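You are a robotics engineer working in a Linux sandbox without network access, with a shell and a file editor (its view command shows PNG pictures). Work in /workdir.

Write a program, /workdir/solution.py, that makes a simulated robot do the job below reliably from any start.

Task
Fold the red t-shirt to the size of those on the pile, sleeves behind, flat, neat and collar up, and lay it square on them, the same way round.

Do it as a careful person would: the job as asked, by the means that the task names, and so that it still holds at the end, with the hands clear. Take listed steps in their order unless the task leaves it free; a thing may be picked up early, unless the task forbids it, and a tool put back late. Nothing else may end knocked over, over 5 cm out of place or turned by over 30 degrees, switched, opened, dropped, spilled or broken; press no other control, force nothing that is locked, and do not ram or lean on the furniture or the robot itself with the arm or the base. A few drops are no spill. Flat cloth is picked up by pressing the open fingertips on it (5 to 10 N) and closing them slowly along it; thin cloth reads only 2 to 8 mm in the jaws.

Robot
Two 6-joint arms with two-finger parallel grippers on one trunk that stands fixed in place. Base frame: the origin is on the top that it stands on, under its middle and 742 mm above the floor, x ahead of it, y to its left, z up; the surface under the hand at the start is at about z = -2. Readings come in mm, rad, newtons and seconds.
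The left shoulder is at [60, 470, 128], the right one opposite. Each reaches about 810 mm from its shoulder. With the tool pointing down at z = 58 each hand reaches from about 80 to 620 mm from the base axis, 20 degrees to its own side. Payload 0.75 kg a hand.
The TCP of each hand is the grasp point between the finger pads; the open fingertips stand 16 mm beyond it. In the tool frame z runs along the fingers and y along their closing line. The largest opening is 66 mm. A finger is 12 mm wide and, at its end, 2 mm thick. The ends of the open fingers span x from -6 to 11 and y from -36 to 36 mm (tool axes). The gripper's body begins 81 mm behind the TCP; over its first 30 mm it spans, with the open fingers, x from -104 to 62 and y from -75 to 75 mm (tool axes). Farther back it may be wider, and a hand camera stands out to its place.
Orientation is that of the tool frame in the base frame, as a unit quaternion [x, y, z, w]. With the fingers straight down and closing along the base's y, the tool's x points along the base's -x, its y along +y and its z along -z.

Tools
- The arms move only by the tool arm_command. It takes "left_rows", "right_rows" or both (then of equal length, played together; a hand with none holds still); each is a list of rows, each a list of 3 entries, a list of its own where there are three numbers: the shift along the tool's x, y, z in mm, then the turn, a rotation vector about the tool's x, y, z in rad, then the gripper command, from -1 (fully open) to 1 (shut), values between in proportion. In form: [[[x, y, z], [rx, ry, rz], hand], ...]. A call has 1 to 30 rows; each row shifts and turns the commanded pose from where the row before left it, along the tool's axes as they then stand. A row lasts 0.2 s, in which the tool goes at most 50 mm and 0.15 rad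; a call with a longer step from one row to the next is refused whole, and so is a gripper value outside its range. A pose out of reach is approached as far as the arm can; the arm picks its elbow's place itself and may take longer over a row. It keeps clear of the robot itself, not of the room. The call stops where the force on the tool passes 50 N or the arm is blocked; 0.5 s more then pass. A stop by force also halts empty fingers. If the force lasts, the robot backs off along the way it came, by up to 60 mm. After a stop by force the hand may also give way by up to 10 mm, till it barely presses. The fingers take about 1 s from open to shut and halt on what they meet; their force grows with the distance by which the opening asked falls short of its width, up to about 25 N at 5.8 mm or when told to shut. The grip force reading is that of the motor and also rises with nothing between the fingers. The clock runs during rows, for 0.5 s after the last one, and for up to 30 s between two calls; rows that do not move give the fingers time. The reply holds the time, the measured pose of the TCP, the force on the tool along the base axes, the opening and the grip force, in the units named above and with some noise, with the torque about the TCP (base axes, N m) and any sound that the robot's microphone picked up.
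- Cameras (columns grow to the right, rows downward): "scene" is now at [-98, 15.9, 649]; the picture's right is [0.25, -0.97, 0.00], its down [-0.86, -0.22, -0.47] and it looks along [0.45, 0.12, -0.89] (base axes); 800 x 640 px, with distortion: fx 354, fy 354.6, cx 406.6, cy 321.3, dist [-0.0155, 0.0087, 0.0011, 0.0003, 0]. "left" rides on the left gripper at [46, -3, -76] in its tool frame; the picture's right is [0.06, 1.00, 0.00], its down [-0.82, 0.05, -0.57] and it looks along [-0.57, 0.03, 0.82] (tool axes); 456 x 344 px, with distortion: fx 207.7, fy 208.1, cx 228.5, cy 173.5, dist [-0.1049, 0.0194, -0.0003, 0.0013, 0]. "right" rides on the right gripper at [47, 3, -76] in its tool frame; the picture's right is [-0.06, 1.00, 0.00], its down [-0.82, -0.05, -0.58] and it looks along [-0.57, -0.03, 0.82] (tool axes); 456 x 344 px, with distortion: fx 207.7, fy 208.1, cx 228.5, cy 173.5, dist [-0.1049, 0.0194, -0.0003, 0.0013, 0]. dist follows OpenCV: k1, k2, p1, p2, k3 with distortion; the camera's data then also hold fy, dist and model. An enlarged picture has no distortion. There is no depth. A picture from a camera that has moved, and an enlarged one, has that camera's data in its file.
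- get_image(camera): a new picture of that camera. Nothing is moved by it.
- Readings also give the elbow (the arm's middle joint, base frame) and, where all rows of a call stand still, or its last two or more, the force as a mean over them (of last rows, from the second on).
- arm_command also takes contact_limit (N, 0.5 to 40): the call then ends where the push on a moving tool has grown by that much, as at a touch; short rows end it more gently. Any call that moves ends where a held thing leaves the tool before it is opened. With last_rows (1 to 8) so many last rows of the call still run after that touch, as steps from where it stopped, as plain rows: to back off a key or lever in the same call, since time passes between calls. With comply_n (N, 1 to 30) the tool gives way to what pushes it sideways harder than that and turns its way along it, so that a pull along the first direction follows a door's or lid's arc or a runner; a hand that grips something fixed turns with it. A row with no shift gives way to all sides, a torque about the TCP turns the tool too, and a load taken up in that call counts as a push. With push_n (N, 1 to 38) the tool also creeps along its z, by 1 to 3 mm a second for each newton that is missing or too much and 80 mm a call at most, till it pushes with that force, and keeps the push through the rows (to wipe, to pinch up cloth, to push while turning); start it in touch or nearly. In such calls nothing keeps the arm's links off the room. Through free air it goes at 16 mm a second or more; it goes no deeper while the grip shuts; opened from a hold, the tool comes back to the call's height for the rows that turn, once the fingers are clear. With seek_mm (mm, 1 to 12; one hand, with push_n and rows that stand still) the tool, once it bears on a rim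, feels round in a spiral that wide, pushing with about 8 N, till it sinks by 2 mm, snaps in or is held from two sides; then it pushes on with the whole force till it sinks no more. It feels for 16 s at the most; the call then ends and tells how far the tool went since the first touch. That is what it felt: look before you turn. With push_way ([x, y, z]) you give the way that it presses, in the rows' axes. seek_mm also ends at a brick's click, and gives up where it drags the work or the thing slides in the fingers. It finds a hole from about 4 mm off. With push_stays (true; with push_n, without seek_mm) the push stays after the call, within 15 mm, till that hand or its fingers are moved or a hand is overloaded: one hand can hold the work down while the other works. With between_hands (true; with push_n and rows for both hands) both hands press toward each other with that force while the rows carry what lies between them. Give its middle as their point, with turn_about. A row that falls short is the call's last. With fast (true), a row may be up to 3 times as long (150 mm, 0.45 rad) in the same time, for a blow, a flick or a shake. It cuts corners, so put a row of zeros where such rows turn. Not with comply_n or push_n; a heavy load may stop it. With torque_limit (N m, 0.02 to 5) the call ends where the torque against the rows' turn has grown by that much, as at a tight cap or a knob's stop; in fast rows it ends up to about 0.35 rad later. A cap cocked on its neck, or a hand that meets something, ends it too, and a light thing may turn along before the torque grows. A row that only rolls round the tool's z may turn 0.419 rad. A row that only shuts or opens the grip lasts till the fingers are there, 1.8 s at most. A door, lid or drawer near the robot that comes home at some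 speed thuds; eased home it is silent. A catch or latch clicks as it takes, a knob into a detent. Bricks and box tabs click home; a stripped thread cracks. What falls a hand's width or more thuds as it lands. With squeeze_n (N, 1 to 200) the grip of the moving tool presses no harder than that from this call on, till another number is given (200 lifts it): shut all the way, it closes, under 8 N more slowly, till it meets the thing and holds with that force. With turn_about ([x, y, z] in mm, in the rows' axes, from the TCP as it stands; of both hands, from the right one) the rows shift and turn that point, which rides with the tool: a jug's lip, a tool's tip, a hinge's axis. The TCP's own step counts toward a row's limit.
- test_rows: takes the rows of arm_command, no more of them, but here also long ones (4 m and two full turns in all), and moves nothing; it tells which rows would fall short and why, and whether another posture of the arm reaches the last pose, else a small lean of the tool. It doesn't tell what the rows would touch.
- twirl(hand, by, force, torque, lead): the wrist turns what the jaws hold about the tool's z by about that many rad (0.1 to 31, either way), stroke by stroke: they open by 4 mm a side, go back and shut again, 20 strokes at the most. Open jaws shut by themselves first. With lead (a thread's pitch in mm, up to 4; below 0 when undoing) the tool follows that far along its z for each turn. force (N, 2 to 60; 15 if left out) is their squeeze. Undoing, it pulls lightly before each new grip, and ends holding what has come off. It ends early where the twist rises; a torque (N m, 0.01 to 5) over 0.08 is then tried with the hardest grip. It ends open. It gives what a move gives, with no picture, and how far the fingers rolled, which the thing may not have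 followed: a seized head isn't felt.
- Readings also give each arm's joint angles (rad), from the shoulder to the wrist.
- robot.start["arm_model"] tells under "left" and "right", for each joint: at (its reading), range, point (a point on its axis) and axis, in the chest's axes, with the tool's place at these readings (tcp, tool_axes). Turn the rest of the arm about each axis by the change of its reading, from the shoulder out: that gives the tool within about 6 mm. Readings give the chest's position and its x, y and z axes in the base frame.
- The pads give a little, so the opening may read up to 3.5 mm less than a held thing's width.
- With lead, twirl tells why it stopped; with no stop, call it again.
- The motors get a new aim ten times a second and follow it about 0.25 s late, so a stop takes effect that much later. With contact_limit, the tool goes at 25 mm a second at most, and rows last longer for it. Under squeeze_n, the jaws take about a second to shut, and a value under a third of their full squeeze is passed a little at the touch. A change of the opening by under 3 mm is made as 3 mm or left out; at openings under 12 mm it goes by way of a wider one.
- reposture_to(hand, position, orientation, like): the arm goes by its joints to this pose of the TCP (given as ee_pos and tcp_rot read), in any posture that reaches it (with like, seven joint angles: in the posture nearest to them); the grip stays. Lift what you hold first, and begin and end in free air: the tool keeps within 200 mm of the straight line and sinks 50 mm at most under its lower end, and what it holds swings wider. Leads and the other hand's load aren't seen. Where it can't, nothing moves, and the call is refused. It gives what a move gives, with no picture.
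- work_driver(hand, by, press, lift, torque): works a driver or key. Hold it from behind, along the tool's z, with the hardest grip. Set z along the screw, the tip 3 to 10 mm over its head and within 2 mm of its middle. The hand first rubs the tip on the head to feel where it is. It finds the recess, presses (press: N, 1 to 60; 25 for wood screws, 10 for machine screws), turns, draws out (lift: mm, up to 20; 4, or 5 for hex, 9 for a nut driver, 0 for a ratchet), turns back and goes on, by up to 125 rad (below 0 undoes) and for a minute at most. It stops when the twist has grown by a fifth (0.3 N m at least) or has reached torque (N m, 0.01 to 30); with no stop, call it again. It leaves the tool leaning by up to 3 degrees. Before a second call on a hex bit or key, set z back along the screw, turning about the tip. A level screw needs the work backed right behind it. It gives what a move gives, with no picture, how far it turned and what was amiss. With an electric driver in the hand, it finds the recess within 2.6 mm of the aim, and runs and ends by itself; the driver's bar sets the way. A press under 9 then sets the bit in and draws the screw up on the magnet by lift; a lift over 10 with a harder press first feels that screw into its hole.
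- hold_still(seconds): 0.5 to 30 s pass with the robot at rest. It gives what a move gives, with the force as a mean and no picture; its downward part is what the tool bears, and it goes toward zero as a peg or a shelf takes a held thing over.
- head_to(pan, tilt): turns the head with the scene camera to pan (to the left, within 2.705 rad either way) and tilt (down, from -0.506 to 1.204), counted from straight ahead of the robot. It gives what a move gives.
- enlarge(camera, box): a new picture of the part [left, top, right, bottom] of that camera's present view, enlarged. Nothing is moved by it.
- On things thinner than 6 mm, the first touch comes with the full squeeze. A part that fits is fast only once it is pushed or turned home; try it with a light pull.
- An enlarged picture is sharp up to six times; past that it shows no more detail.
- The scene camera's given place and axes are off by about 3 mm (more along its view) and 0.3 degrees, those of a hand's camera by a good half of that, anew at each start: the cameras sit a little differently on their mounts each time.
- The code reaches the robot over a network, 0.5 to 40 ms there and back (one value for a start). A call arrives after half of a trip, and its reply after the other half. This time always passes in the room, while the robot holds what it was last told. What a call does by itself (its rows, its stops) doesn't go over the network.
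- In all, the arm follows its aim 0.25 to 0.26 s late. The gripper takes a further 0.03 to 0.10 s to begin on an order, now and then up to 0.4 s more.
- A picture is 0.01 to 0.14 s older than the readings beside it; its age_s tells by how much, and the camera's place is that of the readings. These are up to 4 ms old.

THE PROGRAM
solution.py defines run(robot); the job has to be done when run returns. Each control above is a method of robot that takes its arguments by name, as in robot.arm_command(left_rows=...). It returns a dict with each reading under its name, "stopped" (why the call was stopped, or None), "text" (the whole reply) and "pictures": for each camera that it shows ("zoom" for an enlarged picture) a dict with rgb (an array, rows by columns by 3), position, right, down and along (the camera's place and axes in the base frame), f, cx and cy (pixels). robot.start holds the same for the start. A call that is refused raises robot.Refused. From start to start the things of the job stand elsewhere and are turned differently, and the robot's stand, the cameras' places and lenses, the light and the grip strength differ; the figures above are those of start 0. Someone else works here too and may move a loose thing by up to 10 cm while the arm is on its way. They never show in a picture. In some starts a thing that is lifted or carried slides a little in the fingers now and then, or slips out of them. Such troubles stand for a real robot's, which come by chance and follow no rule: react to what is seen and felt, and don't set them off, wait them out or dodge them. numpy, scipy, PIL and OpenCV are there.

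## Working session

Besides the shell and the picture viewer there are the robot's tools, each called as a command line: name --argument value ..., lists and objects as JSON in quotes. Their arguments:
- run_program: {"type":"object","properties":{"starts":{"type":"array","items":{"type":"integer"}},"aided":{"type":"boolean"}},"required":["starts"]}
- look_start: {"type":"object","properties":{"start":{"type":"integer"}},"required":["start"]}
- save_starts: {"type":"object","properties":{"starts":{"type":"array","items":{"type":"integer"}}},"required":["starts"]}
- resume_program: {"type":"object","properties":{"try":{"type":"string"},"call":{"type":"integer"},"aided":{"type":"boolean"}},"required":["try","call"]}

Start 0 reads:
time: 0.0
left_ee_pos: [364.6, 363.6, 227.6]
left_tcp_rot: [0.001, 1.0, 0.003, -0.006]
left_contact_force: [-0.1, 0.5, 0.9]
left_torque: [0.02, 0.01, -0.02]
left_opening: 65.9
left_grip_force: 0.1
left_joint angles: [0.337, -0.112, 0.0, 1.702, 0.0, 1.567, 0.333]
left_elbow: [84.4, 462.0, 432.9]
right_ee_pos: [350.4, -43.8, 224.6]
right_tcp_rot: [-0.002, 1.0, -0.008, -0.006]
right_contact_force: [-0.1, 0.8, 0.2]
right_torque: [-0.04, 0.0, -0.01]
right_opening: 65.9
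right_grip_force: 0.0
right_joint angles: [0.972, 0.703, 0.0, 0.506, 0.002, 1.953, 0.969]
right_elbow: [194.9, -271.9, 318.1]
chest position: [-0.0, -0.1, 127.8]
chest axes: [[1.0, -0.0004, 0.0], [0.0004, 1.0, 0.0], [0.0, 0.0, 1.0]]
head pan, tilt: [0.251, 1.087]
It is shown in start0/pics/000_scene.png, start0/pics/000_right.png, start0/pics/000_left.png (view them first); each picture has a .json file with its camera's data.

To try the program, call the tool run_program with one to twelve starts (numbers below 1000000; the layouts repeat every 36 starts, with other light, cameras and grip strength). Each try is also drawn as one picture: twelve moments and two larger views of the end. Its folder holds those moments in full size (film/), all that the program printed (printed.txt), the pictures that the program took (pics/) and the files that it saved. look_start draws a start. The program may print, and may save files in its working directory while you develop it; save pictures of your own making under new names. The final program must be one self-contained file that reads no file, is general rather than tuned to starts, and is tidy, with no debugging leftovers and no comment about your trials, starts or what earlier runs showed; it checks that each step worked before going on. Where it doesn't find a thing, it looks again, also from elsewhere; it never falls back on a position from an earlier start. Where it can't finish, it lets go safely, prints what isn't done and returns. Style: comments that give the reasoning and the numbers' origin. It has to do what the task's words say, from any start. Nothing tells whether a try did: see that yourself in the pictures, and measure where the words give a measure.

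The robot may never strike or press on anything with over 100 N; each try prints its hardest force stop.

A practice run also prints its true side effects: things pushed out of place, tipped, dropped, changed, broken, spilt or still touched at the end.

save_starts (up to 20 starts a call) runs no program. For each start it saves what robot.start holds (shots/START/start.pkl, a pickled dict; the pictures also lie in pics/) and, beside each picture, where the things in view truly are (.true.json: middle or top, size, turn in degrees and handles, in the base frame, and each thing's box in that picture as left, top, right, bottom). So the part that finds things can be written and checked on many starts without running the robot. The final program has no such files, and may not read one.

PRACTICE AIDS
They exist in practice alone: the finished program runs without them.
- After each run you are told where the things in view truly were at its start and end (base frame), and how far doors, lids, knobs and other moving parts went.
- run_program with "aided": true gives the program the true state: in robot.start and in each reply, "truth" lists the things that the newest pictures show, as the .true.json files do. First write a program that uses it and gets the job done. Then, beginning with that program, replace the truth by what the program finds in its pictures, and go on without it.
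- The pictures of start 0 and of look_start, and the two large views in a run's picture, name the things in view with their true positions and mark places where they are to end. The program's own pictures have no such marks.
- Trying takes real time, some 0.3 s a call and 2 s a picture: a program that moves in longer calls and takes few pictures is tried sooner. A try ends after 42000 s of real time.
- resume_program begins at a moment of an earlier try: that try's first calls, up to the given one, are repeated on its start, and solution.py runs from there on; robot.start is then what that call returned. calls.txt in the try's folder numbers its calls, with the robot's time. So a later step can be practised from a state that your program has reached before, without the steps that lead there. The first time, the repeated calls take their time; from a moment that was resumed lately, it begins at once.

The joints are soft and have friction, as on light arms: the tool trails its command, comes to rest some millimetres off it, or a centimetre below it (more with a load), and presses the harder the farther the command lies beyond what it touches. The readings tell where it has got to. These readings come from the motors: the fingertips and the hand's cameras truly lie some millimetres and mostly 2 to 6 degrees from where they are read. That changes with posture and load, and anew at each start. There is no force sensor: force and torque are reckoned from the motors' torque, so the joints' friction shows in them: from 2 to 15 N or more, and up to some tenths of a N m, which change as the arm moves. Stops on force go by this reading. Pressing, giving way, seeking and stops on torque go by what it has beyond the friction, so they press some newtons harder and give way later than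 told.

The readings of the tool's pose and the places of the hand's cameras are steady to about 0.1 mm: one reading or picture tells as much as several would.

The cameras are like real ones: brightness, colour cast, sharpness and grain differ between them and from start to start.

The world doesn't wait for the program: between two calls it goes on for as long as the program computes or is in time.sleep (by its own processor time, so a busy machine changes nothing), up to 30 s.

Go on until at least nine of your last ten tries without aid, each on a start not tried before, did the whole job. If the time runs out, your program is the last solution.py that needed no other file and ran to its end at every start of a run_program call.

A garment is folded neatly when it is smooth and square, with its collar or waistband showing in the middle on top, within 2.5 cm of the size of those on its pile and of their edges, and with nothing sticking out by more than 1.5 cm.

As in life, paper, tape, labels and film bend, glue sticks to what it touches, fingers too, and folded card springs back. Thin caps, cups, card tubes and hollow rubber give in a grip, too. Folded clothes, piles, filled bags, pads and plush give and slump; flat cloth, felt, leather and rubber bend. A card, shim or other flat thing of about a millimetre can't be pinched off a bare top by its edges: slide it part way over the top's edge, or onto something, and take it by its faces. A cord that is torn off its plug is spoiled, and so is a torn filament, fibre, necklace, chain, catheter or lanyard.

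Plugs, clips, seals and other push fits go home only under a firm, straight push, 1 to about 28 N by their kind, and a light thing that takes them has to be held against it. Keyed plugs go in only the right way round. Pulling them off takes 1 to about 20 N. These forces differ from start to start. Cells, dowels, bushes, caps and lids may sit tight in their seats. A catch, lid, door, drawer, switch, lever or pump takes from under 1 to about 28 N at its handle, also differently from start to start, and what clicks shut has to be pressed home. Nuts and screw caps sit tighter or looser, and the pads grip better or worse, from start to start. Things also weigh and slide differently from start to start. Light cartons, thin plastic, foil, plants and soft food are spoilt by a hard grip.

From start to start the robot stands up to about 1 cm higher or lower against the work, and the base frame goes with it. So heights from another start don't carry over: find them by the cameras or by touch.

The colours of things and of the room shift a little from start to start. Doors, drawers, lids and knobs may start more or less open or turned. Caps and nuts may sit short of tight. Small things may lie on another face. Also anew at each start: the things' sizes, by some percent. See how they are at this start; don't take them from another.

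```bash
cd /workdir; ls -laR . | head -50; cat start0/pics/*.json; nproc; free -g; python3 -c "import cv2, scipy, numpy; print(cv2.__version__, scipy.__version__, numpy.__version__)"
```

```text
.:
total 16
drwxr-xr-x  4 agent agent 4096 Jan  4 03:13 .
drwxr-xr-x 22 root  root  4096 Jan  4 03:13 ..
drwxr-xr-x  2 agent agent 4096 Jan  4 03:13 pics
drwxr-xr-x  3 agent agent 4096 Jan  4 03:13 start0

./pics:
total 8
drwxr-xr-x 2 agent agent 4096 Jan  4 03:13 .
drwxr-xr-x 4 agent agent 4096 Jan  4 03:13 ..

./start0:
total 12
drwxr-xr-x 3 agent agent 4096 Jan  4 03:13 .
drwxr-xr-x 4 agent agent 4096 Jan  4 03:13 ..
drwxr-xr-x 2 agent agent 4096 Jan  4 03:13 pics

./start0/pics:
total 1104
drwxr-xr-x 2 agent agent   4096 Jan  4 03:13 .
drwxr-xr-x 3 agent agent   4096 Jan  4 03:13 ..
-rw-r--r-- 1 agent agent    273 Jan  1  1970 000_left.json
-rw-r--r-- 1 agent agent 185403 Jan  1  1970 000_left.png
-rw-r--r-- 1 agent agent    275 Jan  1  1970 000_right.json
-rw-r--r-- 1 agent agent 207239 Jan  1  1970 000_right.png
-rw-r--r-- 1 agent agent    272 Jan  1  1970 000_scene.json
-rw-r--r-- 1 agent agent 710403 Jan  1  1970 000_scene.png
{"position": [319.6, 360.1, 303.2], "right": [-0.0562, 0.9984, 0.0058], "down": [0.8248, 0.0431, 0.5638], "along": [0.5627, 0.0364, -0.8258], "f": 207.7, "cx": 228.5, "cy": 173.5, "fy": 208.1, "dist": [-0.1049, 0.0194, -0.0003, 0.0013, 0], "model": "radial", "age_s": 0.09}{"position": [304.1, -40.4, 300.7], "right": [0.0574, 0.9982, -0.0172], "down": [0.824, -0.0376, 0.5653], "along": [0.5636, -0.0466, -0.8248], "f": 207.7, "cx": 228.5, "cy": 173.5, "fy": 208.1, "dist": [-0.1049, 0.0194, -0.0003, 0.0013, 0], "model": "radial", "age_s": 0.109}{"position": [-98.0, 15.9, 649.0], "right": [0.2478, -0.9688, 0.0], "down": [-0.8575, -0.2193, -0.4653], "along":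 [0.4508, 0.1153, -0.8851], "f": 354.0, "cx": 406.6, "cy": 321.3, "fy": 354.6, "dist": [-0.0155, 0.0087, 0.0011, 0.0003, 0], "model": "radial", "age_s": 0.093}2
               total        used        free      shared  buff/cache   available
Mem:               3           0           3           0           0           3
Swap:              0           0           0
4.12.0 1.16.1 2.3.5
```

View /workdir/start0/pics/000_scene.png

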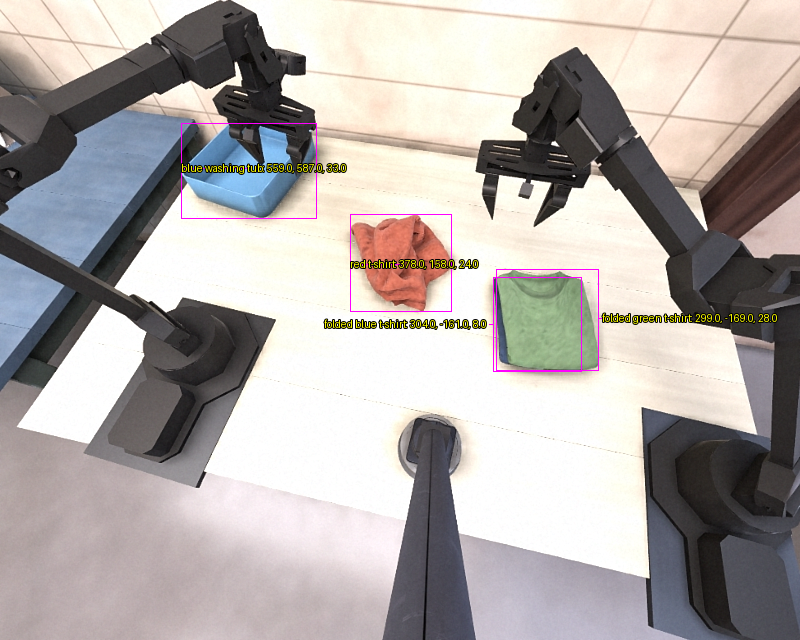

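View /workdir/start0/pics/000_right.png

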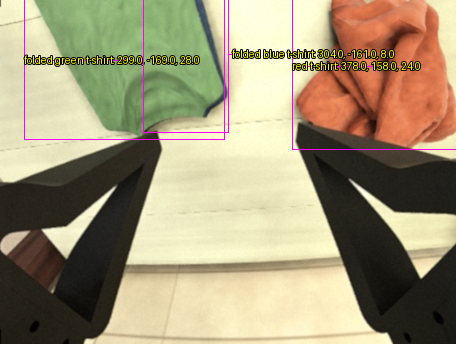

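View /workdir/start0/pics/000_left.png

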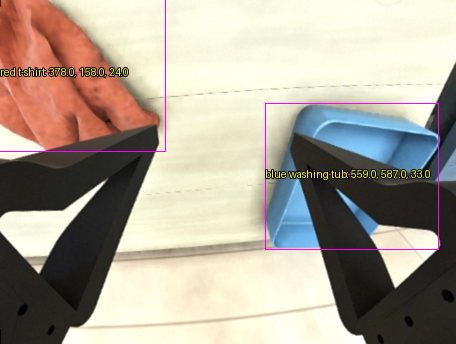

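save_starts --starts '[0,1,2,3,4,5,6,7,8,9,10,11,12,13,14,15,16,17,18,19]'

```text
shots/0: start.pkl, pics/000_scene.true.json, pics/000_right.true.json, pics/000_left.true.json
shots/1: start.pkl, pics/000_scene.true.json, pics/000_right.true.json, pics/000_left.true.json
shots/2: start.pkl, pics/000_scene.true.json, pics/000_right.true.json, pics/000_left.true.json
shots/3: start.pkl, pics/000_scene.true.json, pics/000_right.true.json, pics/000_left.true.json
shots/4: start.pkl, pics/000_scene.true.json, pics/000_right.true.json, pics/000_left.true.json
shots/5: start.pkl, pics/000_scene.true.json, pics/000_right.true.json, pics/000_left.true.json
shots/6: start.pkl, pics/000_scene.true.json, pics/000_right.true.json, pics/000_left.true.json
shots/7: start.pkl, pics/000_scene.true.json, pics/000_right.true.json, pics/000_left.true.json
shots/8: start.pkl, pics/000_scene.true.json, pics/000_right.true.json, pics/000_left.true.json
shots/9: start.pkl, pics/000_scene.true.json, pics/000_right.true.json, pics/000_left.true.json
shots/10: start.pkl, pics/000_scene.true.json, pics/000_right.true.json, pics/000_left.true.json
shots/11: start.pkl, pics/000_scene.true.json, pics/000_right.true.json, pics/000_left.true.json
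shots/12: start.pkl, pics/000_scene.true.json, pics/000_right.true.json, pics/000_left.true.json
shots/13: start.pkl, pics/000_scene.true.json, pics/000_right.true.json, pics/000_left.true.json
shots/14: start.pkl, pics/000_scene.true.json, pics/000_right.true.json, pics/000_left.true.json
shots/15: start.pkl, pics/000_scene.true.json, pics/000_right.true.json, pics/000_left.true.json
shots/16: start.pkl, pics/000_scene.true.json, pics/000_right.true.json, pics/000_left.true.json
shots/17: start.pkl, pics/000_scene.true.json, pics/000_right.true.json, pics/000_left.true.json
shots/18: start.pkl, pics/000_scene.true.json, pics/000_right.true.json, pics/000_left.true.json
shots/19: start.pkl, pics/000_scene.true.json, pics/000_right.true.json, pics/000_left.true.json
```

save_starts --starts '[20,21,22,23,24,25,26,27,28,29,30,31,32,33,34,35]'

```text
shots/20: start.pkl, pics/000_scene.true.json, pics/000_right.true.json, pics/000_left.true.json
shots/21: start.pkl, pics/000_scene.true.json, pics/000_right.true.json, pics/000_left.true.json
shots/22: start.pkl, pics/000_scene.true.json, pics/000_right.true.json, pics/000_left.true.json
shots/23: start.pkl, pics/000_scene.true.json, pics/000_right.true.json, pics/000_left.true.json
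shots/24: start.pkl, pics/000_scene.true.json, pics/000_right.true.json, pics/000_left.true.json
shots/25: start.pkl, pics/000_scene.true.json, pics/000_right.true.json, pics/000_left.true.json
shots/26: start.pkl, pics/000_scene.true.json, pics/000_right.true.json, pics/000_left.true.json
shots/27: start.pkl, pics/000_scene.true.json, pics/000_right.true.json, pics/000_left.true.json
shots/28: start.pkl, pics/000_scene.true.json, pics/000_right.true.json, pics/000_left.true.json
shots/29: start.pkl, pics/000_scene.true.json, pics/000_right.true.json, pics/000_left.true.json
shots/30: start.pkl, pics/000_scene.true.json, pics/000_right.true.json, pics/000_left.true.json
shots/31: start.pkl, pics/000_scene.true.json, pics/000_right.true.json, pics/000_left.true.json
shots/32: start.pkl, pics/000_scene.true.json, pics/000_right.true.json, pics/000_left.true.json
shots/33: start.pkl, pics/000_scene.true.json, pics/000_right.true.json, pics/000_left.true.json
shots/34: start.pkl, pics/000_scene.true.json, pics/000_right.true.json, pics/000_left.true.json
shots/35: start.pkl, pics/000_scene.true.json, pics/000_right.true.json, pics/000_left.true.json
```

```bash
cd /workdir; cat shots/0/pics/000_scene.true.json; echo; python3 -c "
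import pickle, numpy as np
d=pickle.load(open('shots/0/start.pkl','rb'))
for k,v in d.items():
    if k=='pictures':
        for c,p in v.items(): print(c,{a:(b.shape if hasattr(b,'shape') and a=='rgb' else b) for a,b in p.items()})
    else: print(k,v)
"
mkdir -p v
python3 -c "
from PIL import Image
for g in range(3):
    W=Image.new('RGB',(4*500,3*400))
    for i in range(12):
        im=Image.open(f'shots/{g*12+i}/pics/000_scene.png').resize((500,400),Image.LANCZOS)
        W.paste(im,((i%4)*500,(i//4)*400))
    W.save(f'v/sheet{g}.png')
"; pip list 2>/dev/null; which gcc g++ cc clang
```

```text
{"time_s": 0.0, "things": [{"name": "red t-shirt", "centre": [378.0, 158.0, 24.0], "corners": [[263.0, 152.0, 6.0], [383.0, 41.0, 3.0], [473.0, 127.0, 29.0], [428.0, 283.0, 5.0]], "top_z": 71.0, "own_corners": [[377.0, 177.0, -1.0], [336.0, 125.0, -1.0], [310.0, 92.0, 3.0], [423.0, 246.0, -1.0]], "lies_open": 0.24, "neck": [270.0, 118.0, -1.0], "box": [350, 214, 451, 311]}, {"name": "folded green t-shirt", "centre": [299.0, -169.0, 28.0], "corners": [[173.0, -126.0, 28.0], [203.0, -263.0, 28.0], [406.0, -241.0, 34.0], [366.0, -60.0, 35.0]], "top_z": 38.0, "box": [496, 269, 598, 370]}, {"name": "folded blue t-shirt", "centre": [304.0, -161.0, 8.0], "corners": [[180.0, -113.0, 11.0], [204.0, -251.0, 10.0], [406.0, -239.0, 14.0], [375.0, -56.0, 15.0]], "top_z": 18.0, "box": [493, 277, 581, 371]}, {"name": "blue washing tub", "centre": [559.0, 587.0, 33.0], "size": [270.0, 220.0, 70.0], "yaw": -7.0, "tilt": 0, "foot_top_z": [-2.0, 68.0], "box": [181, 123, 316, 218]}]}
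stopped None
text time: 0.0
left_ee_pos: [364.6, 363.6, 227.6]
left_tcp_rot: [0.001, 1.0, 0.003, -0.006]
left_contact_force: [-0.1, 0.5, 0.9]
left_torque: [0.02, 0.01, -0.02]
left_opening: 65.9
left_grip_force: 0.1
left_joint angles: [0.337, -0.112, 0.0, 1.702, 0.0, 1.567, 0.333]
left_elbow: [84.4, 462.0, 432.9]
right_ee_pos: [350.4, -43.8, 224.6]
right_tcp_rot: [-0.002, 1.0, -0.008, -0.006]
right_contact_force: [-0.1, 0.8, 0.2]
right_torque: [-0.04, 0.0, -0.01]
right_opening: 65.9
right_grip_force: 0.0
right_joint angles: [0.972, 0.703, 0.0, 0.506, 0.002, 1.953, 0.969]
right_elbow: [194.9, -271.9, 318.1]
chest position: [-0.0, -0.1, 127.8]
chest axes: [[1.0, -0.0004, 0.0], [0.0004, 1.0, 0.0], [0.0, 0.0, 1.0]]
head pan, tilt: [0.251, 1.087]
time 0.0
left_ee_pos [364.6, 363.6, 227.6]
left_tcp_rot [0.001, 1.0, 0.003, -0.006]
left_contact_force [-0.1, 0.5, 0.9]
left_torque [0.02, 0.01, -0.02]
left_opening 65.9
left_grip_force 0.1
left_joint angles [0.337, -0.112, 0.0, 1.702, 0.0, 1.567, 0.333]
left_elbow [84.4, 462.0, 432.9]
right_ee_pos [350.4, -43.8, 224.6]
right_tcp_rot [-0.002, 1.0, -0.008, -0.006]
right_contact_force [-0.1, 0.8, 0.2]
right_torque [-0.04, 0.0, -0.01]
right_opening 65.9
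right_grip_force 0.0
right_joint angles [0.972, 0.703, 0.0, 0.506, 0.002, 1.953, 0.969]
right_elbow [194.9, -271.9, 318.1]
chest position [-0.0, -0.1, 127.8]
chest axes [[1.0, -0.0004, 0.0], [0.0004, 1.0, 0.0], [0.0, 0.0, 1.0]]
head pan, tilt [0.251, 1.087]
scene {'position': array([-98. ,  15.9, 649. ]), 'right': array([ 0.2478, -0.9688,  0.    ]), 'down': array([-0.8575, -0.2193, -0.4653]), 'along': array([ 0.4508,  0.1153, -0.8851]), 'f': 354.0, 'cx': 406.6, 'cy': 321.3, 'fy': 354.6, 'dist': array([-0.0155,  0.0087,  0.0011,  0.0003,  0.    ]), 'model': 'radial', 'age_s': 0.093, 'rgb': (640, 800, 3)}
right {'position': array([304.1, -40.4, 300.7]), 'right': array([ 0.0574,  0.9982, -0.0172]), 'down': array([ 0.824 , -0.0376,  0.5653]), 'along': array([ 0.5636, -0.0466, -0.8248]), 'f': 207.7, 'cx': 228.5, 'cy': 173.5, 'fy': 208.1, 'dist': array([-0.1049,  0.0194, -0.0003,  0.0013,  0.    ]), 'model': 'radial', 'age_s': 0.109, 'rgb': (344, 456, 3)}
left {'position': array([319.6, 360.1, 303.2]), 'right': array([-0.0562,  0.9984,  0.0058]), 'down': array([0.8248, 0.0431, 0.5638]), 'along': array([ 0.5627,  0.0364, -0.8258]), 'f': 207.7, 'cx': 228.5, 'cy': 173.5, 'fy': 208.1, 'dist': array([-0.1049,  0.0194, -0.0003,  0.0013,  0.    ]), 'model': 'radial', 'age_s': 0.09, 'rgb': (344, 456, 3)}
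arm_model {'left': {'at': [0.33615, -0.1124, 0.0, 1.70135, -0.00087, 1.56748, 0.33353], 'range': [[-3.05433, 3.05433], [-1.81514, 1.22173], [0.0, 0.0], [0.03491, 3.10669], [-3.05433, 3.05433], [-1.8326, 2.19911], [-3.05433, 3.05433]], 'point': [[60.0, 470.0, -48.0], [60.0, 470.0, 0.0], [60.0, 470.0, 0.0], [84.1, 461.6, 304.8], [272.9, 395.6, 301.2], [367.3, 362.7, 299.4], [365.8, 363.3, 194.6]], 'axis': [[0.0, 0.0, -1.0], [0.3298, 0.9441, 0.0], [0.0, 0.0, 0.0], [0.3298, 0.9441, 0.0], [-0.9439, 0.3297, 0.0182], [0.3298, 0.944, 0.0009], [0.0138, -0.0057, 0.9999]], 'slides': [False, False, False, False, False, False, False], 'tcp': [364.6, 363.8, 99.7], 'tool_axes': [[-0.9999, 0.0018, 0.013], [0.0019, 1.0, 0.0057], [-0.013, 0.0057, -0.9999]]}, 'right': {'at': [0.97267, 0.70354, 0.0, 0.50545, 0.0014, 1.95302, 0.96848], 'range': [[-3.05433, 3.05433], [-1.81514, 1.22173], [0.0, 0.0], [0.03491, 3.10669], [-3.05433, 3.05433], [-1.8326, 2.19911], [-3.05433, 3.05433]], 'point': [[60.0, -470.0, -48.0], [60.0, -470.0, 0.0], [60.0, -470.0, 0.0], [194.8, -272.1, 190.3], [300.2, -117.5, 261.1], [352.8, -40.2, 296.5], [351.5, -41.9, 191.8]], 'axis': [[0.0, 0.0, 1.0], [-0.8264, 0.5631, 0.0], [0.0, 0.0, 0.0], [-0.8264, 0.5631, 0.0], [0.5266, 0.7729, 0.3541], [-0.8267, 0.5627, 0.0013], [-0.0125, -0.0161, -0.9998]], 'slides': [False, False, False, False, False, False, False], 'tcp': [350.4, -43.4, 96.8], 'tool_axes': [[-0.9999, -0.0039, 0.0117], [-0.0041, 0.9999, -0.016], [-0.0117, -0.0161, -0.9998]]}}which: no gcc in (/usr/local/sbin:/usr/local/bin:/usr/sbin:/usr/bin:/sbin:/bin)
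which: no g++ in (/usr/local/sbin:/usr/local/bin:/usr/sbin:/usr/bin:/sbin:/bin)
which: no cc in (/usr/local/sbin:/usr/local/bin:/usr/sbin:/usr/bin:/sbin:/bin)
which: no clang in (/usr/local/sbin:/usr/local/bin:/usr/sbin:/usr/bin:/sbin:/bin)
```

View /workdir/v/sheet0.png

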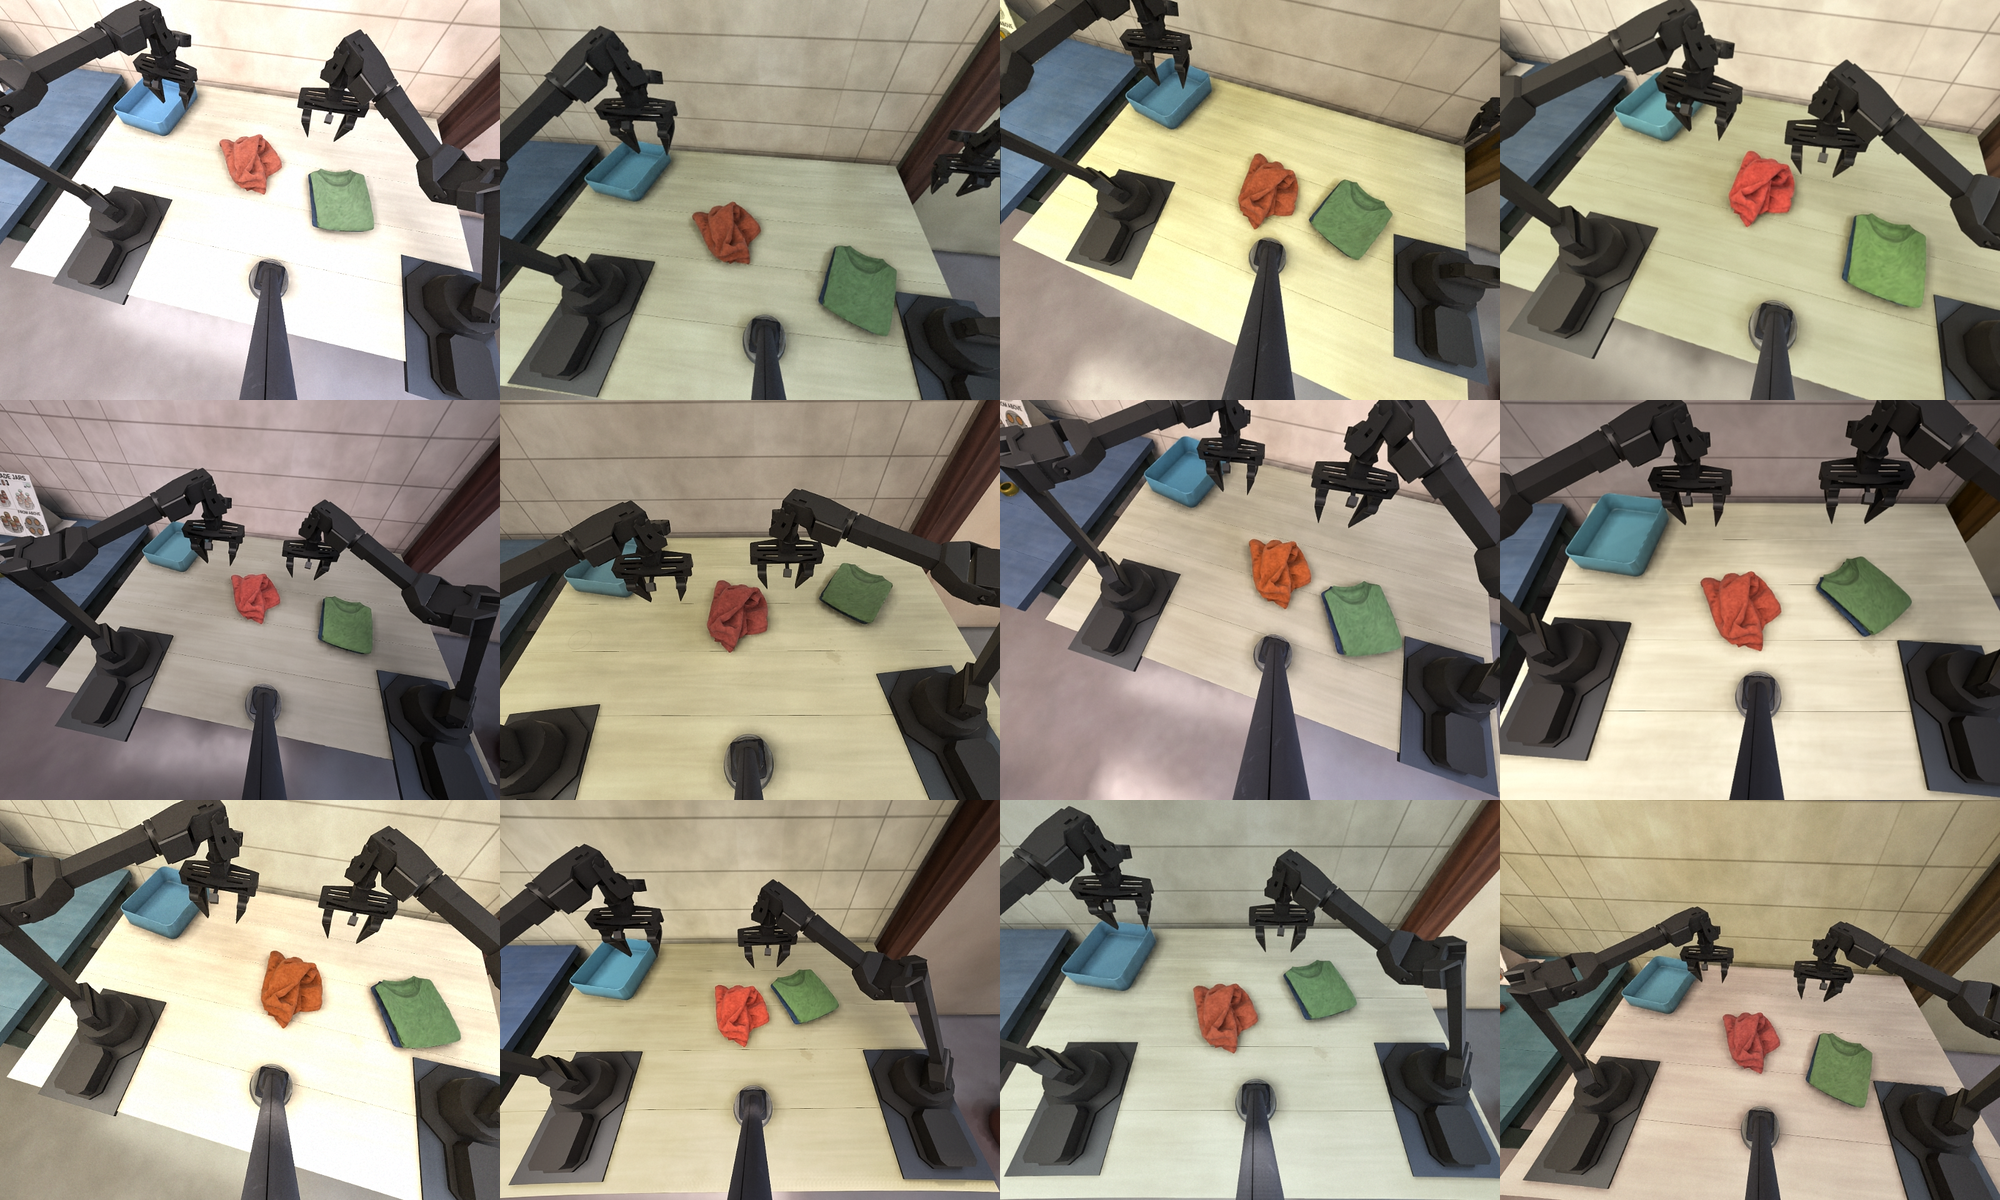

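```bash
cd /workdir; python3 -c "
import json, numpy as np, pickle
for s in range(36):
    t=json.load(open(f'shots/{s}/pics/000_scene.true.json'))['things']
    d=pickle.load(open(f'shots/{s}/start.pkl','rb'))
    r=[x for x in t if x['name']=='red t-shirt'][0]
    c=np.array(r['centre'])
    g=[x for x in t if 'green' in x['name']][0]
    tub=[x for x in t if 'tub' in x['name']]
    oc=np.array(r['own_corners'])-c
    print(s,c,'oc',oc[:,:2].astype(int).tolist(),'neck',(np.array(r['neck'])-c)[:2],r['lies_open'],r['top_z'],'| g',g['centre'],g['top_z'],'tub',tub[0]['centre'] if tub else None, tub[0]['yaw'], len(t), d['pictures']['scene']['position'])
"
```

```text
0 [378. 158.  24.] oc [[-1, 19], [-42, -33], [-68, -66], [45, 88]] neck [-108.  -40.] 0.24 71.0 | g [299.0, -169.0, 28.0] 38.0 tub [559.0, 587.0, 33.0] -7.0 4 [-98.   15.9 649. ]Traceback (most recent call last):
  File "<string>", line 11, in <module>
    print(s,c,'oc',oc[:,:2].astype(int).tolist(),'neck',(np.array(r['neck'])-c)[:2],r['lies_open'],r['top_z'],'| g',g['centre'],g['top_z'],'tub',tub[0]['centre'] if tub else None, tub[0]['yaw'], len(t), d['pictures']['scene']['position'])
                                                                                                                                                                                    ~~~^^^
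IndexError: list index out of range
```

View /workdir/v/sheet1.png

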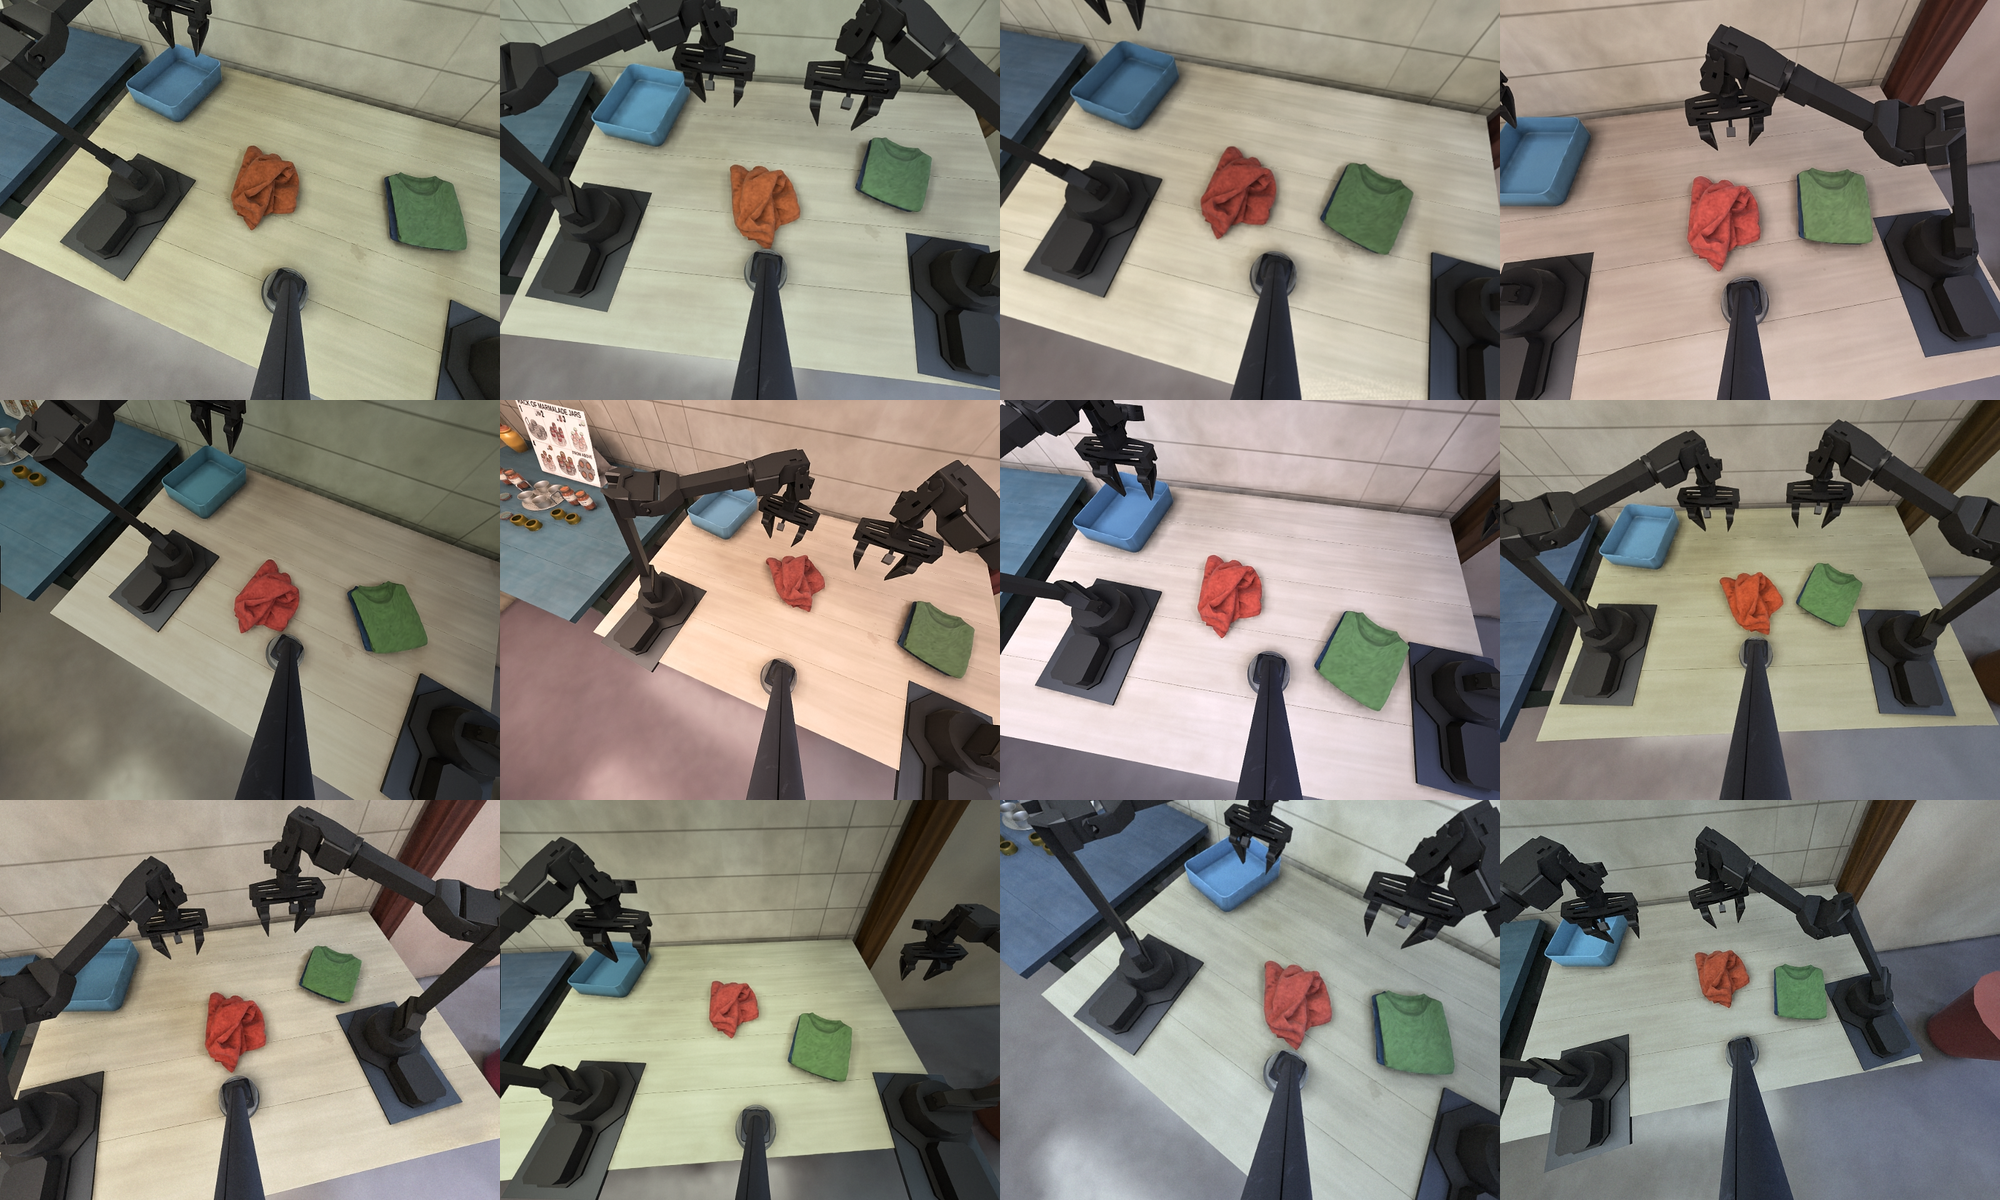

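```bash
cd /workdir; python3 -c "
import json, numpy as np, pickle
for s in range(36):
    t=json.load(open(f'shots/{s}/pics/000_scene.true.json'))['things']
    d=pickle.load(open(f'shots/{s}/start.pkl','rb'))
    r=[x for x in t if x['name']=='red t-shirt'][0]
    c=np.array(r['centre'])
    g=[x for x in t if 'green' in x['name']][0]
    tub=[x for x in t if 'tub' in x['name']]
    oc=np.array(r['own_corners'])-c
    gc=np.array(g['corners'])
    e=[int(np.linalg.norm(gc[i]-gc[(i+1)%4])) for i in range(4)]
    print(s,c.astype(int),'oc',oc[:,:2].astype(int).tolist(),'nk',(np.array(r['neck'])-c)[:2].astype(int),r['lies_open'],int(r['top_z']),'|g',np.array(g['centre']).astype(int),e,'tub',(np.array(tub[0]['centre']).astype(int)[:2],tub[0]['foot_top_z'][0]) if tub else None, len(t), d['pictures']['scene']['position'].astype(int), int(d['pictures']['scene']['f']))
"
```

```text
0 [378 158  24] oc [[-1, 19], [-42, -33], [-68, -66], [45, 88]] nk [-108  -40] 0.24 71 |g [ 299 -169   28] [140, 204, 185, 204] tub (array([559, 587]), -2.0) 4 [-98  15 649] 354
1 [306 163  20] oc [[-2, 18], [-39, -37], [-62, -73], [37, 91]] nk [-103  -51] 0.24 67 |g [ 168 -260   24] [204, 185, 204, 139] tub None 3 [-84   9 663] 360
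2 [217  54  24] oc [[11, 15], [-53, 0], [-94, -10], [90, 40]] nk [-110   34] 0.23 72 |g [ 182 -225   28] [204, 186, 204, 139] tub (array([531, 521]), -1.0) 4 [-103   14  644] 341
3 [376 121  22] oc [[11, 15], [-54, 0], [-95, -11], [89, 41]] nk [-110   33] 0.24 69 |g [ 232 -246   26] [204, 185, 204, 138] tub None 3 [-91  17 655] 425
4 [405 105  18] oc [[4, 18], [-48, -23], [-81, -50], [63, 76]] nk [-114  -17] 0.24 65 |g [ 328 -272   22] [204, 185, 204, 139] tub None 3 [-88  13 658] 309
5 [417   3  22] oc [[13, 14], [-53, 8], [-95, 4], [95, 28]] nk [-104   50] 0.24 70 |g [ 446 -407   26] [203, 186, 204, 139] tub None 3 [-84  -8 663] 413
6 [276  62  22] oc [[3, 19], [-47, -25], [-78, -54], [60, 79]] nk [-113  -22] 0.24 70 |g [ 182 -222   26] [139, 203, 185, 204] tub (array([595, 509]), -3.0) 4 [-105   17  643] 353
7 [239  70  16] oc [[2, 19], [-46, -27], [-76, -57], [56, 82]] nk [-112  -27] 0.24 64 |g [ 302 -283   20] [139, 203, 186, 203] tub (array([461, 469]), -9.0) 4 [-95   4 650] 410
8 [311   8  20] oc [[10, 16], [-53, -5], [-93, -20], [86, 49]] nk [-113   23] 0.24 68 |g [ 306 -364   24] [138, 204, 186, 204] tub None 3 [-97  15 649] 384
9 [322  54  20] oc [[8, 17], [-52, -12], [-90, -30], [80, 59]] nk [-114   10] 0.24 67 |g [ 385 -195   24] [139, 203, 186, 204] tub (array([521, 553]), -6.0) 4 [-88   0 657] 336
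10 [269 110  22] oc [[6, 18], [-50, -18], [-85, -42], [71, 70]] nk [-114   -6] 0.24 70 |g [ 361 -219   26] [139, 204, 186, 204] tub (array([504, 533]), -3.0) 4 [-91   0 654] 360
11 [290  65  18] oc [[4, 19], [-48, -23], [-81, -49], [64, 76]] nk [-114  -16] 0.24 65 |g [ 203 -258   22] [204, 186, 204, 140] tub (array([517, 478]), -8.0) 4 [-83   7 664] 319
12 [244 178  20] oc [[7, 17], [-51, -14], [-88, -35], [76, 63]] nk [-115    4] 0.24 68 |g [ 370 -252   24] [139, 204, 186, 204] tub (array([469, 632]), -5.0) 4 [-104   28  648] 407
13 [193  46  24] oc [[6, 18], [-50, -19], [-85, -42], [71, 69]] nk [-114   -6] 0.24 72 |g [ 345 -336   29] [203, 186, 204, 140] tub (array([468, 481]), -1.0) 4 [-101   10  645] 394
14 [193 150  19] oc [[12, 15], [-54, 1], [-95, -8], [91, 39]] nk [-109   37] 0.24 66 |g [ 242 -192   23] [203, 186, 203, 139] tub (array([444, 598]), -7.0) 4 [-103   16  644] 427
15 [221  42  25] oc [[13, 14], [-53, 3], [-95, -5], [93, 35]] nk [-107   40] 0.24 72 |g [ 213 -263   29] [204, 186, 204, 139] tub (array([458, 554]), -1.0) 4 [-95  -8 650] 428
16 [125 138  16] oc [[12, 15], [-53, 1], [-94, -9], [91, 40]] nk [-109   36] 0.24 64 |g [ 272 -209   20] [138, 203, 185, 204] tub (array([411, 602]), -9.0) 4 [-113   30  642] 337
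17 [357  84  24] oc [[-3, 19], [-37, -38], [-59, -75], [33, 94]] nk [-101  -55] 0.24 71 |g [ 344 -420   28] [203, 186, 204, 138] tub None 3 [-102   28  648] 317
18 [209 167  19] oc [[9, 17], [-52, -10], [-91, -27], [81, 56]] nk [-114   13] 0.23 66 |g [  96 -234   23] [203, 185, 203, 139] tub (array([428, 585]), -7.0) 4 [-100   13  646] 384
19 [195  25  21] oc [[2, 19], [-47, -26], [-78, -55], [59, 80]] nk [-113  -23] 0.24 69 |g [ 223 -266   25] [203, 185, 203, 139] tub (array([461, 475]), -4.0) 4 [-99   1 645] 311
20 [213 -23  20] oc [[14, 13], [-53, 10], [-95, 7], [96, 25]] nk [-102   53] 0.24 67 |g [ 326 -415   24] [203, 185, 204, 139] tub (array([516, 401]), -6.0) 4 [-94 -16 652] 356
21 [410 114  21] oc [[9, 16], [-52, -9], [-91, -26], [83, 55]] nk [-113   15] 0.24 69 |g [ 252 -213   25] [204, 186, 203, 138] tub None 3 [-84   3 661] 337
22 [191  75  18] oc [[1, 19], [-45, -29], [-73, -60], [53, 83]] nk [-110  -31] 0.24 65 |g [ 264 -243   22] [139, 203, 185, 205] tub (array([522, 472]), -8.0) 4 [-108   29  644] 400
23 [313  13  23] oc [[10, 16], [-54, -4], [-94, -18], [87, 47]] nk [-112   26] 0.24 70 |g [ 160 -261   27] [203, 185, 203, 139] tub (array([628, 490]), -3.0) 4 [-103  -15  644] 308
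24 [449  64  24] oc [[6, 18], [-50, -19], [-84, -43], [70, 70]] nk [-114   -7] 0.24 72 |g [ 392 -374   29] [203, 185, 204, 138] tub None 3 [-89  18 658] 368
25 [220 123  16] oc [[-1, 18], [-41, -35], [-65, -69], [43, 89]] nk [-106  -45] 0.24 63 |g [ 282 -297   20] [203, 185, 204, 139] tub (array([452, 538]), -10.0) 4 [-100   29  651] 418
26 [293   5  17] oc [[9, 16], [-53, -8], [-92, -24], [83, 53]] nk [-114   18] 0.24 65 |g [ 321 -345   21] [203, 185, 203, 139] tub None 3 [-105    9  642] 311
27 [286 -16  25] oc [[5, 18], [-49, -22], [-82, -47], [67, 73]] nk [-114  -12] 0.24 73 |g [ 363 -328   30] [203, 185, 204, 139] tub (array([558, 472]), 0.0) 4 [-93 -21 655] 337
28 [273  72  18] oc [[12, 15], [-54, 2], [-95, -7], [92, 37]] nk [-108   38] 0.24 65 |g [ 384 -338   22] [139, 203, 186, 204] tub None 3 [-94  -5 650] 371
29 [295  83  20] oc [[2, 19], [-46, -27], [-77, -56], [58, 80]] nk [-112  -25] 0.24 68 |g [ 167 -230   24] [139, 204, 186, 204] tub (array([441, 589]), -6.0) 4 [-95  25 654] 385
30 [335 -59  19] oc [[5, 18], [-49, -20], [-83, -45], [69, 71]] nk [-114   -9] 0.24 66 |g [ 294 -336   23] [139, 204, 185, 204] tub None 3 [-98   3 647] 345
31 [ 393 -136   20] oc [[5, 18], [-49, -22], [-82, -48], [66, 73]] nk [-114  -13] 0.24 68 |g [ 344 -530   24] [204, 185, 204, 139] tub None 3 [-94  -7 650] 410
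32 [359 110  22] oc [[5, 18], [-50, -21], [-83, -46], [67, 72]] nk [-115  -11] 0.24 70 |g [ 272 -286   26] [138, 204, 186, 204] tub None 3 [-93  18 653] 384
33 [ 358 -104   25] oc [[9, 17], [-52, -11], [-90, -29], [81, 58]] nk [-114   12] 0.24 72 |g [ 424 -422   29] [139, 204, 185, 204] tub (array([558, 392]), -1.0) 4 [-94 -18 652] 352
34 [377  25  23] oc [[8, 18], [-52, -11], [-90, -30], [80, 60]] nk [-114   10] 0.24 70 |g [ 212 -276   27] [204, 186, 203, 138] tub None 3 [-84   5 662] 336
35 [216  45  18] oc [[11, 16], [-54, -2], [-94, -13], [88, 44]] nk [-111   31] 0.24 65 |g [ 312 -356   22] [139, 204, 186, 204] tub (array([425, 482]), -8.0) 4 [-103    5  643] 357
```

```bash
cd /workdir; cat > solution.py <<'E'
import numpy as np, time, os
from PIL import Image
def run(robot):
    print(os.getcwd(), os.listdir('.'), [m for m in dir(robot) if not m.startswith('_')])
    t=time.time()
    r=robot.enlarge(camera='scene', box=[330,190,480,330]); print(time.time()-t, {k:v for k,v in r['pictures']['zoom'].items() if k!='rgb'}, r['pictures']['zoom']['rgb'].shape, r.keys()); 
    print(r['text'])
    r=robot.enlarge(camera='scene', box=[470,250,620,390]); print(time.time()-t)
    r=robot.arm_command(left_rows=[[[0,0,-10],[0,0,0],-1]]*5); print(time.time()-t); print(r['text'], r['pictures'].keys())
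    for i in range(3):
        r=robot.arm_command(left_rows=[[[0,0,0],[0,0,0],-1]]*1); print(time.time()-t, r['time'], r['left_ee_pos'], r['left_tcp_rot'])
    r=robot.arm_command(left_rows=[[[0,0,10],[0,0,0],-1]]*5); print(time.time()-t, r['time'], r['left_ee_pos'], r['left_tcp_rot'])
    r=robot.test_rows(left_rows=[[[-500,0,0],[0,0,0],-1]]); print(time.time()-t, r)
    r=robot.head_to(pan=0.1,tilt=0.9); print(time.time()-t, r['text'], r['pictures'].keys())
    r=robot.get_image(camera='scene'); print(time.time()-t, r['text'], {k:v for k,v in r['pictures']['scene'].items() if k!='rgb'})
E
```

```text
(no output)
```

run_program --starts '[0]' --aided true

```text
start 0: the program ran to its end; ended at 6 s after 10 calls; force stops 0; side effects: none; picture: runs/003_start0/film.png
truly, at the start (base frame, mm): red t-shirt middle [378.0, 158.0, 24.0], its own corners (two of the hem, then the upper outer ends) [[377.0, 177.0, -1.0], [336.0, 125.0, -1.0], [310.0, 92.0, 3.0], [423.0, 246.0, -1.0]], the middle of its top edge [270.0, 118.0, -1.0], 24% lying open; folded green t-shirt middle [299.0, -169.0, 28.0]; folded blue t-shirt middle [304.0, -161.0, 8.0]; blue washing tub middle [559.0, 587.0, 33.0], turned -7.0 degrees
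truly, at the end (base frame, mm): red t-shirt middle [378.0, 158.0, 24.0], its own corners (two of the hem, then the upper outer ends) [[377.0, 177.0, -1.0], [336.0, 125.0, -1.0], [310.0, 92.0, 3.0], [423.0, 246.0, -1.0]], the middle of its top edge [270.0, 118.0, -1.0], 24% lying open; folded green t-shirt middle [299.0, -169.0, 28.0]; folded blue t-shirt middle [304.0, -161.0, 8.0]; blue washing tub middle [559.0, 587.0, 33.0], turned -7.0 degrees
 364.4, 277.0] [0.001, 1.0, 0.002, -0.004]
4.156867027282715 3.7 [363.6, 364.4, 277.0] [0.001, 1.0, 0.002, -0.004]
5.372995615005493 5.2 [364.7, 363.9, 226.2] [0.002, 1.0, 0.003, -0.009]
5.821608304977417 {'stopped': None, 'text': 'left hand would fall short: row 1 (row 1: the arm is stretched; short by 292.0 mm and 0.0 rad; no clear posture reaches the last pose from here)', 'left hand would fall short': 'row 1 (row 1: the arm is stretched; short by 292.0 mm and 0.0 rad; no clear posture reaches the last pose from here)', 'truth': [{'name': 'red t-shirt', 'centre': [378.0, 158.0, 24.0], 'corners': [[263.0, 152.0, 6.0], [383.0, 41.0, 3.0], [473.0, 127.0, 29.0], [428.0, 283.0, 5.0]], 'top_z': 71.0, 'own_corners': [[377.0, 177.0, -1.0], [336.0, 125.0, -1.0], [310.0, 92.0, 3.0], [423.0, 246.0, -1.0]], 'lies_open': 0.24, 'neck': [270.0, 118.0, -1.0]}, {'name': 'folded green t-shirt', 'centre': [299.0, -169.0, 28.0], 'corners': [[173.0, -126.0, 28.0], [203.0, -263.0, 28.0], [406.0, -241.0, 34.0], [366.0, -60.0, 35.0]], 'top_z': 38.0}, {'name': 'folded blue t-shirt', 'centre': [304.0, -161.0, 8.0], 'corners': [[180.0, -113.0, 11.0], [204.0, -251.0, 10.0], [406.0, -239.0, 14.0], [375.0, -56.0, 15.0]], 'top_z': 18.0}, {'name': 'blue washing tub', 'centre': [559.0, 587.0, 33.0], 'size': [270.0, 220.0, 70.0], 'yaw': -7.0, 'tilt': 0,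 'foot_top_z': [-2.0, 68.0]}], 'pictures': {}}
6.690384149551392 time: 6.4
left_ee_pos: [364.7, 363.9, 226.0]
left_tcp_rot: [0.002, 1.0, 0.003, -0.009]
left_contact_force: [0.6, 0.4, -0.4]
left_torque: [-0.04, -0.09, 0.04]
left_opening: 65.9
left_grip_force: 0.0
left_joint angles: [0.337, -0.11, 0.0, 1.703, -0.002, 1.566, 0.332]
left_elbow: [85.1, 461.1, 433.0]
right_ee_pos: [350.7, -43.0, 223.5]
right_tcp_rot: [-0.002, 1.0, -0.008, -0.006]
right_contact_force: [3.1, 5.9, 2.7]
right_torque: [-0.09, 0.03, 0.01]
right_opening: 65.9
right_grip_force: 0.0
right_joint angles: [0.972, 0.703, 0.0, 0.51, 0.002, 1.948, 0.969]
right_elbow: [194.9, -271.9, 318.1]
chest position: [-0.0, -0.1, 127.8]
chest axes: [[1.0, 0.0, 0.0], [0.0, 1.0, 0.0], [0.0, 0.0, 1.0]]
head pan, tilt: [0.101, 0.899] dict_keys([])
7.5453712940216064 taken {'position': array([-84.9,   7.6, 662.1]), 'right': array([ 0.1009, -0.9949,  0.    ]), 'down': array([-0.779 , -0.079 , -0.6221]), 'along': array([ 0.6189,  0.0628, -0.783 ]), 'f': 354.0, 'cx': 406.6, 'cy': 321.3, 'fy': 354.6, 'dist': array([-0.0155,  0.0087,  0.0011,  0.0003,  0.    ]), 'model': 'radial', 'age_s': 0.088}
```

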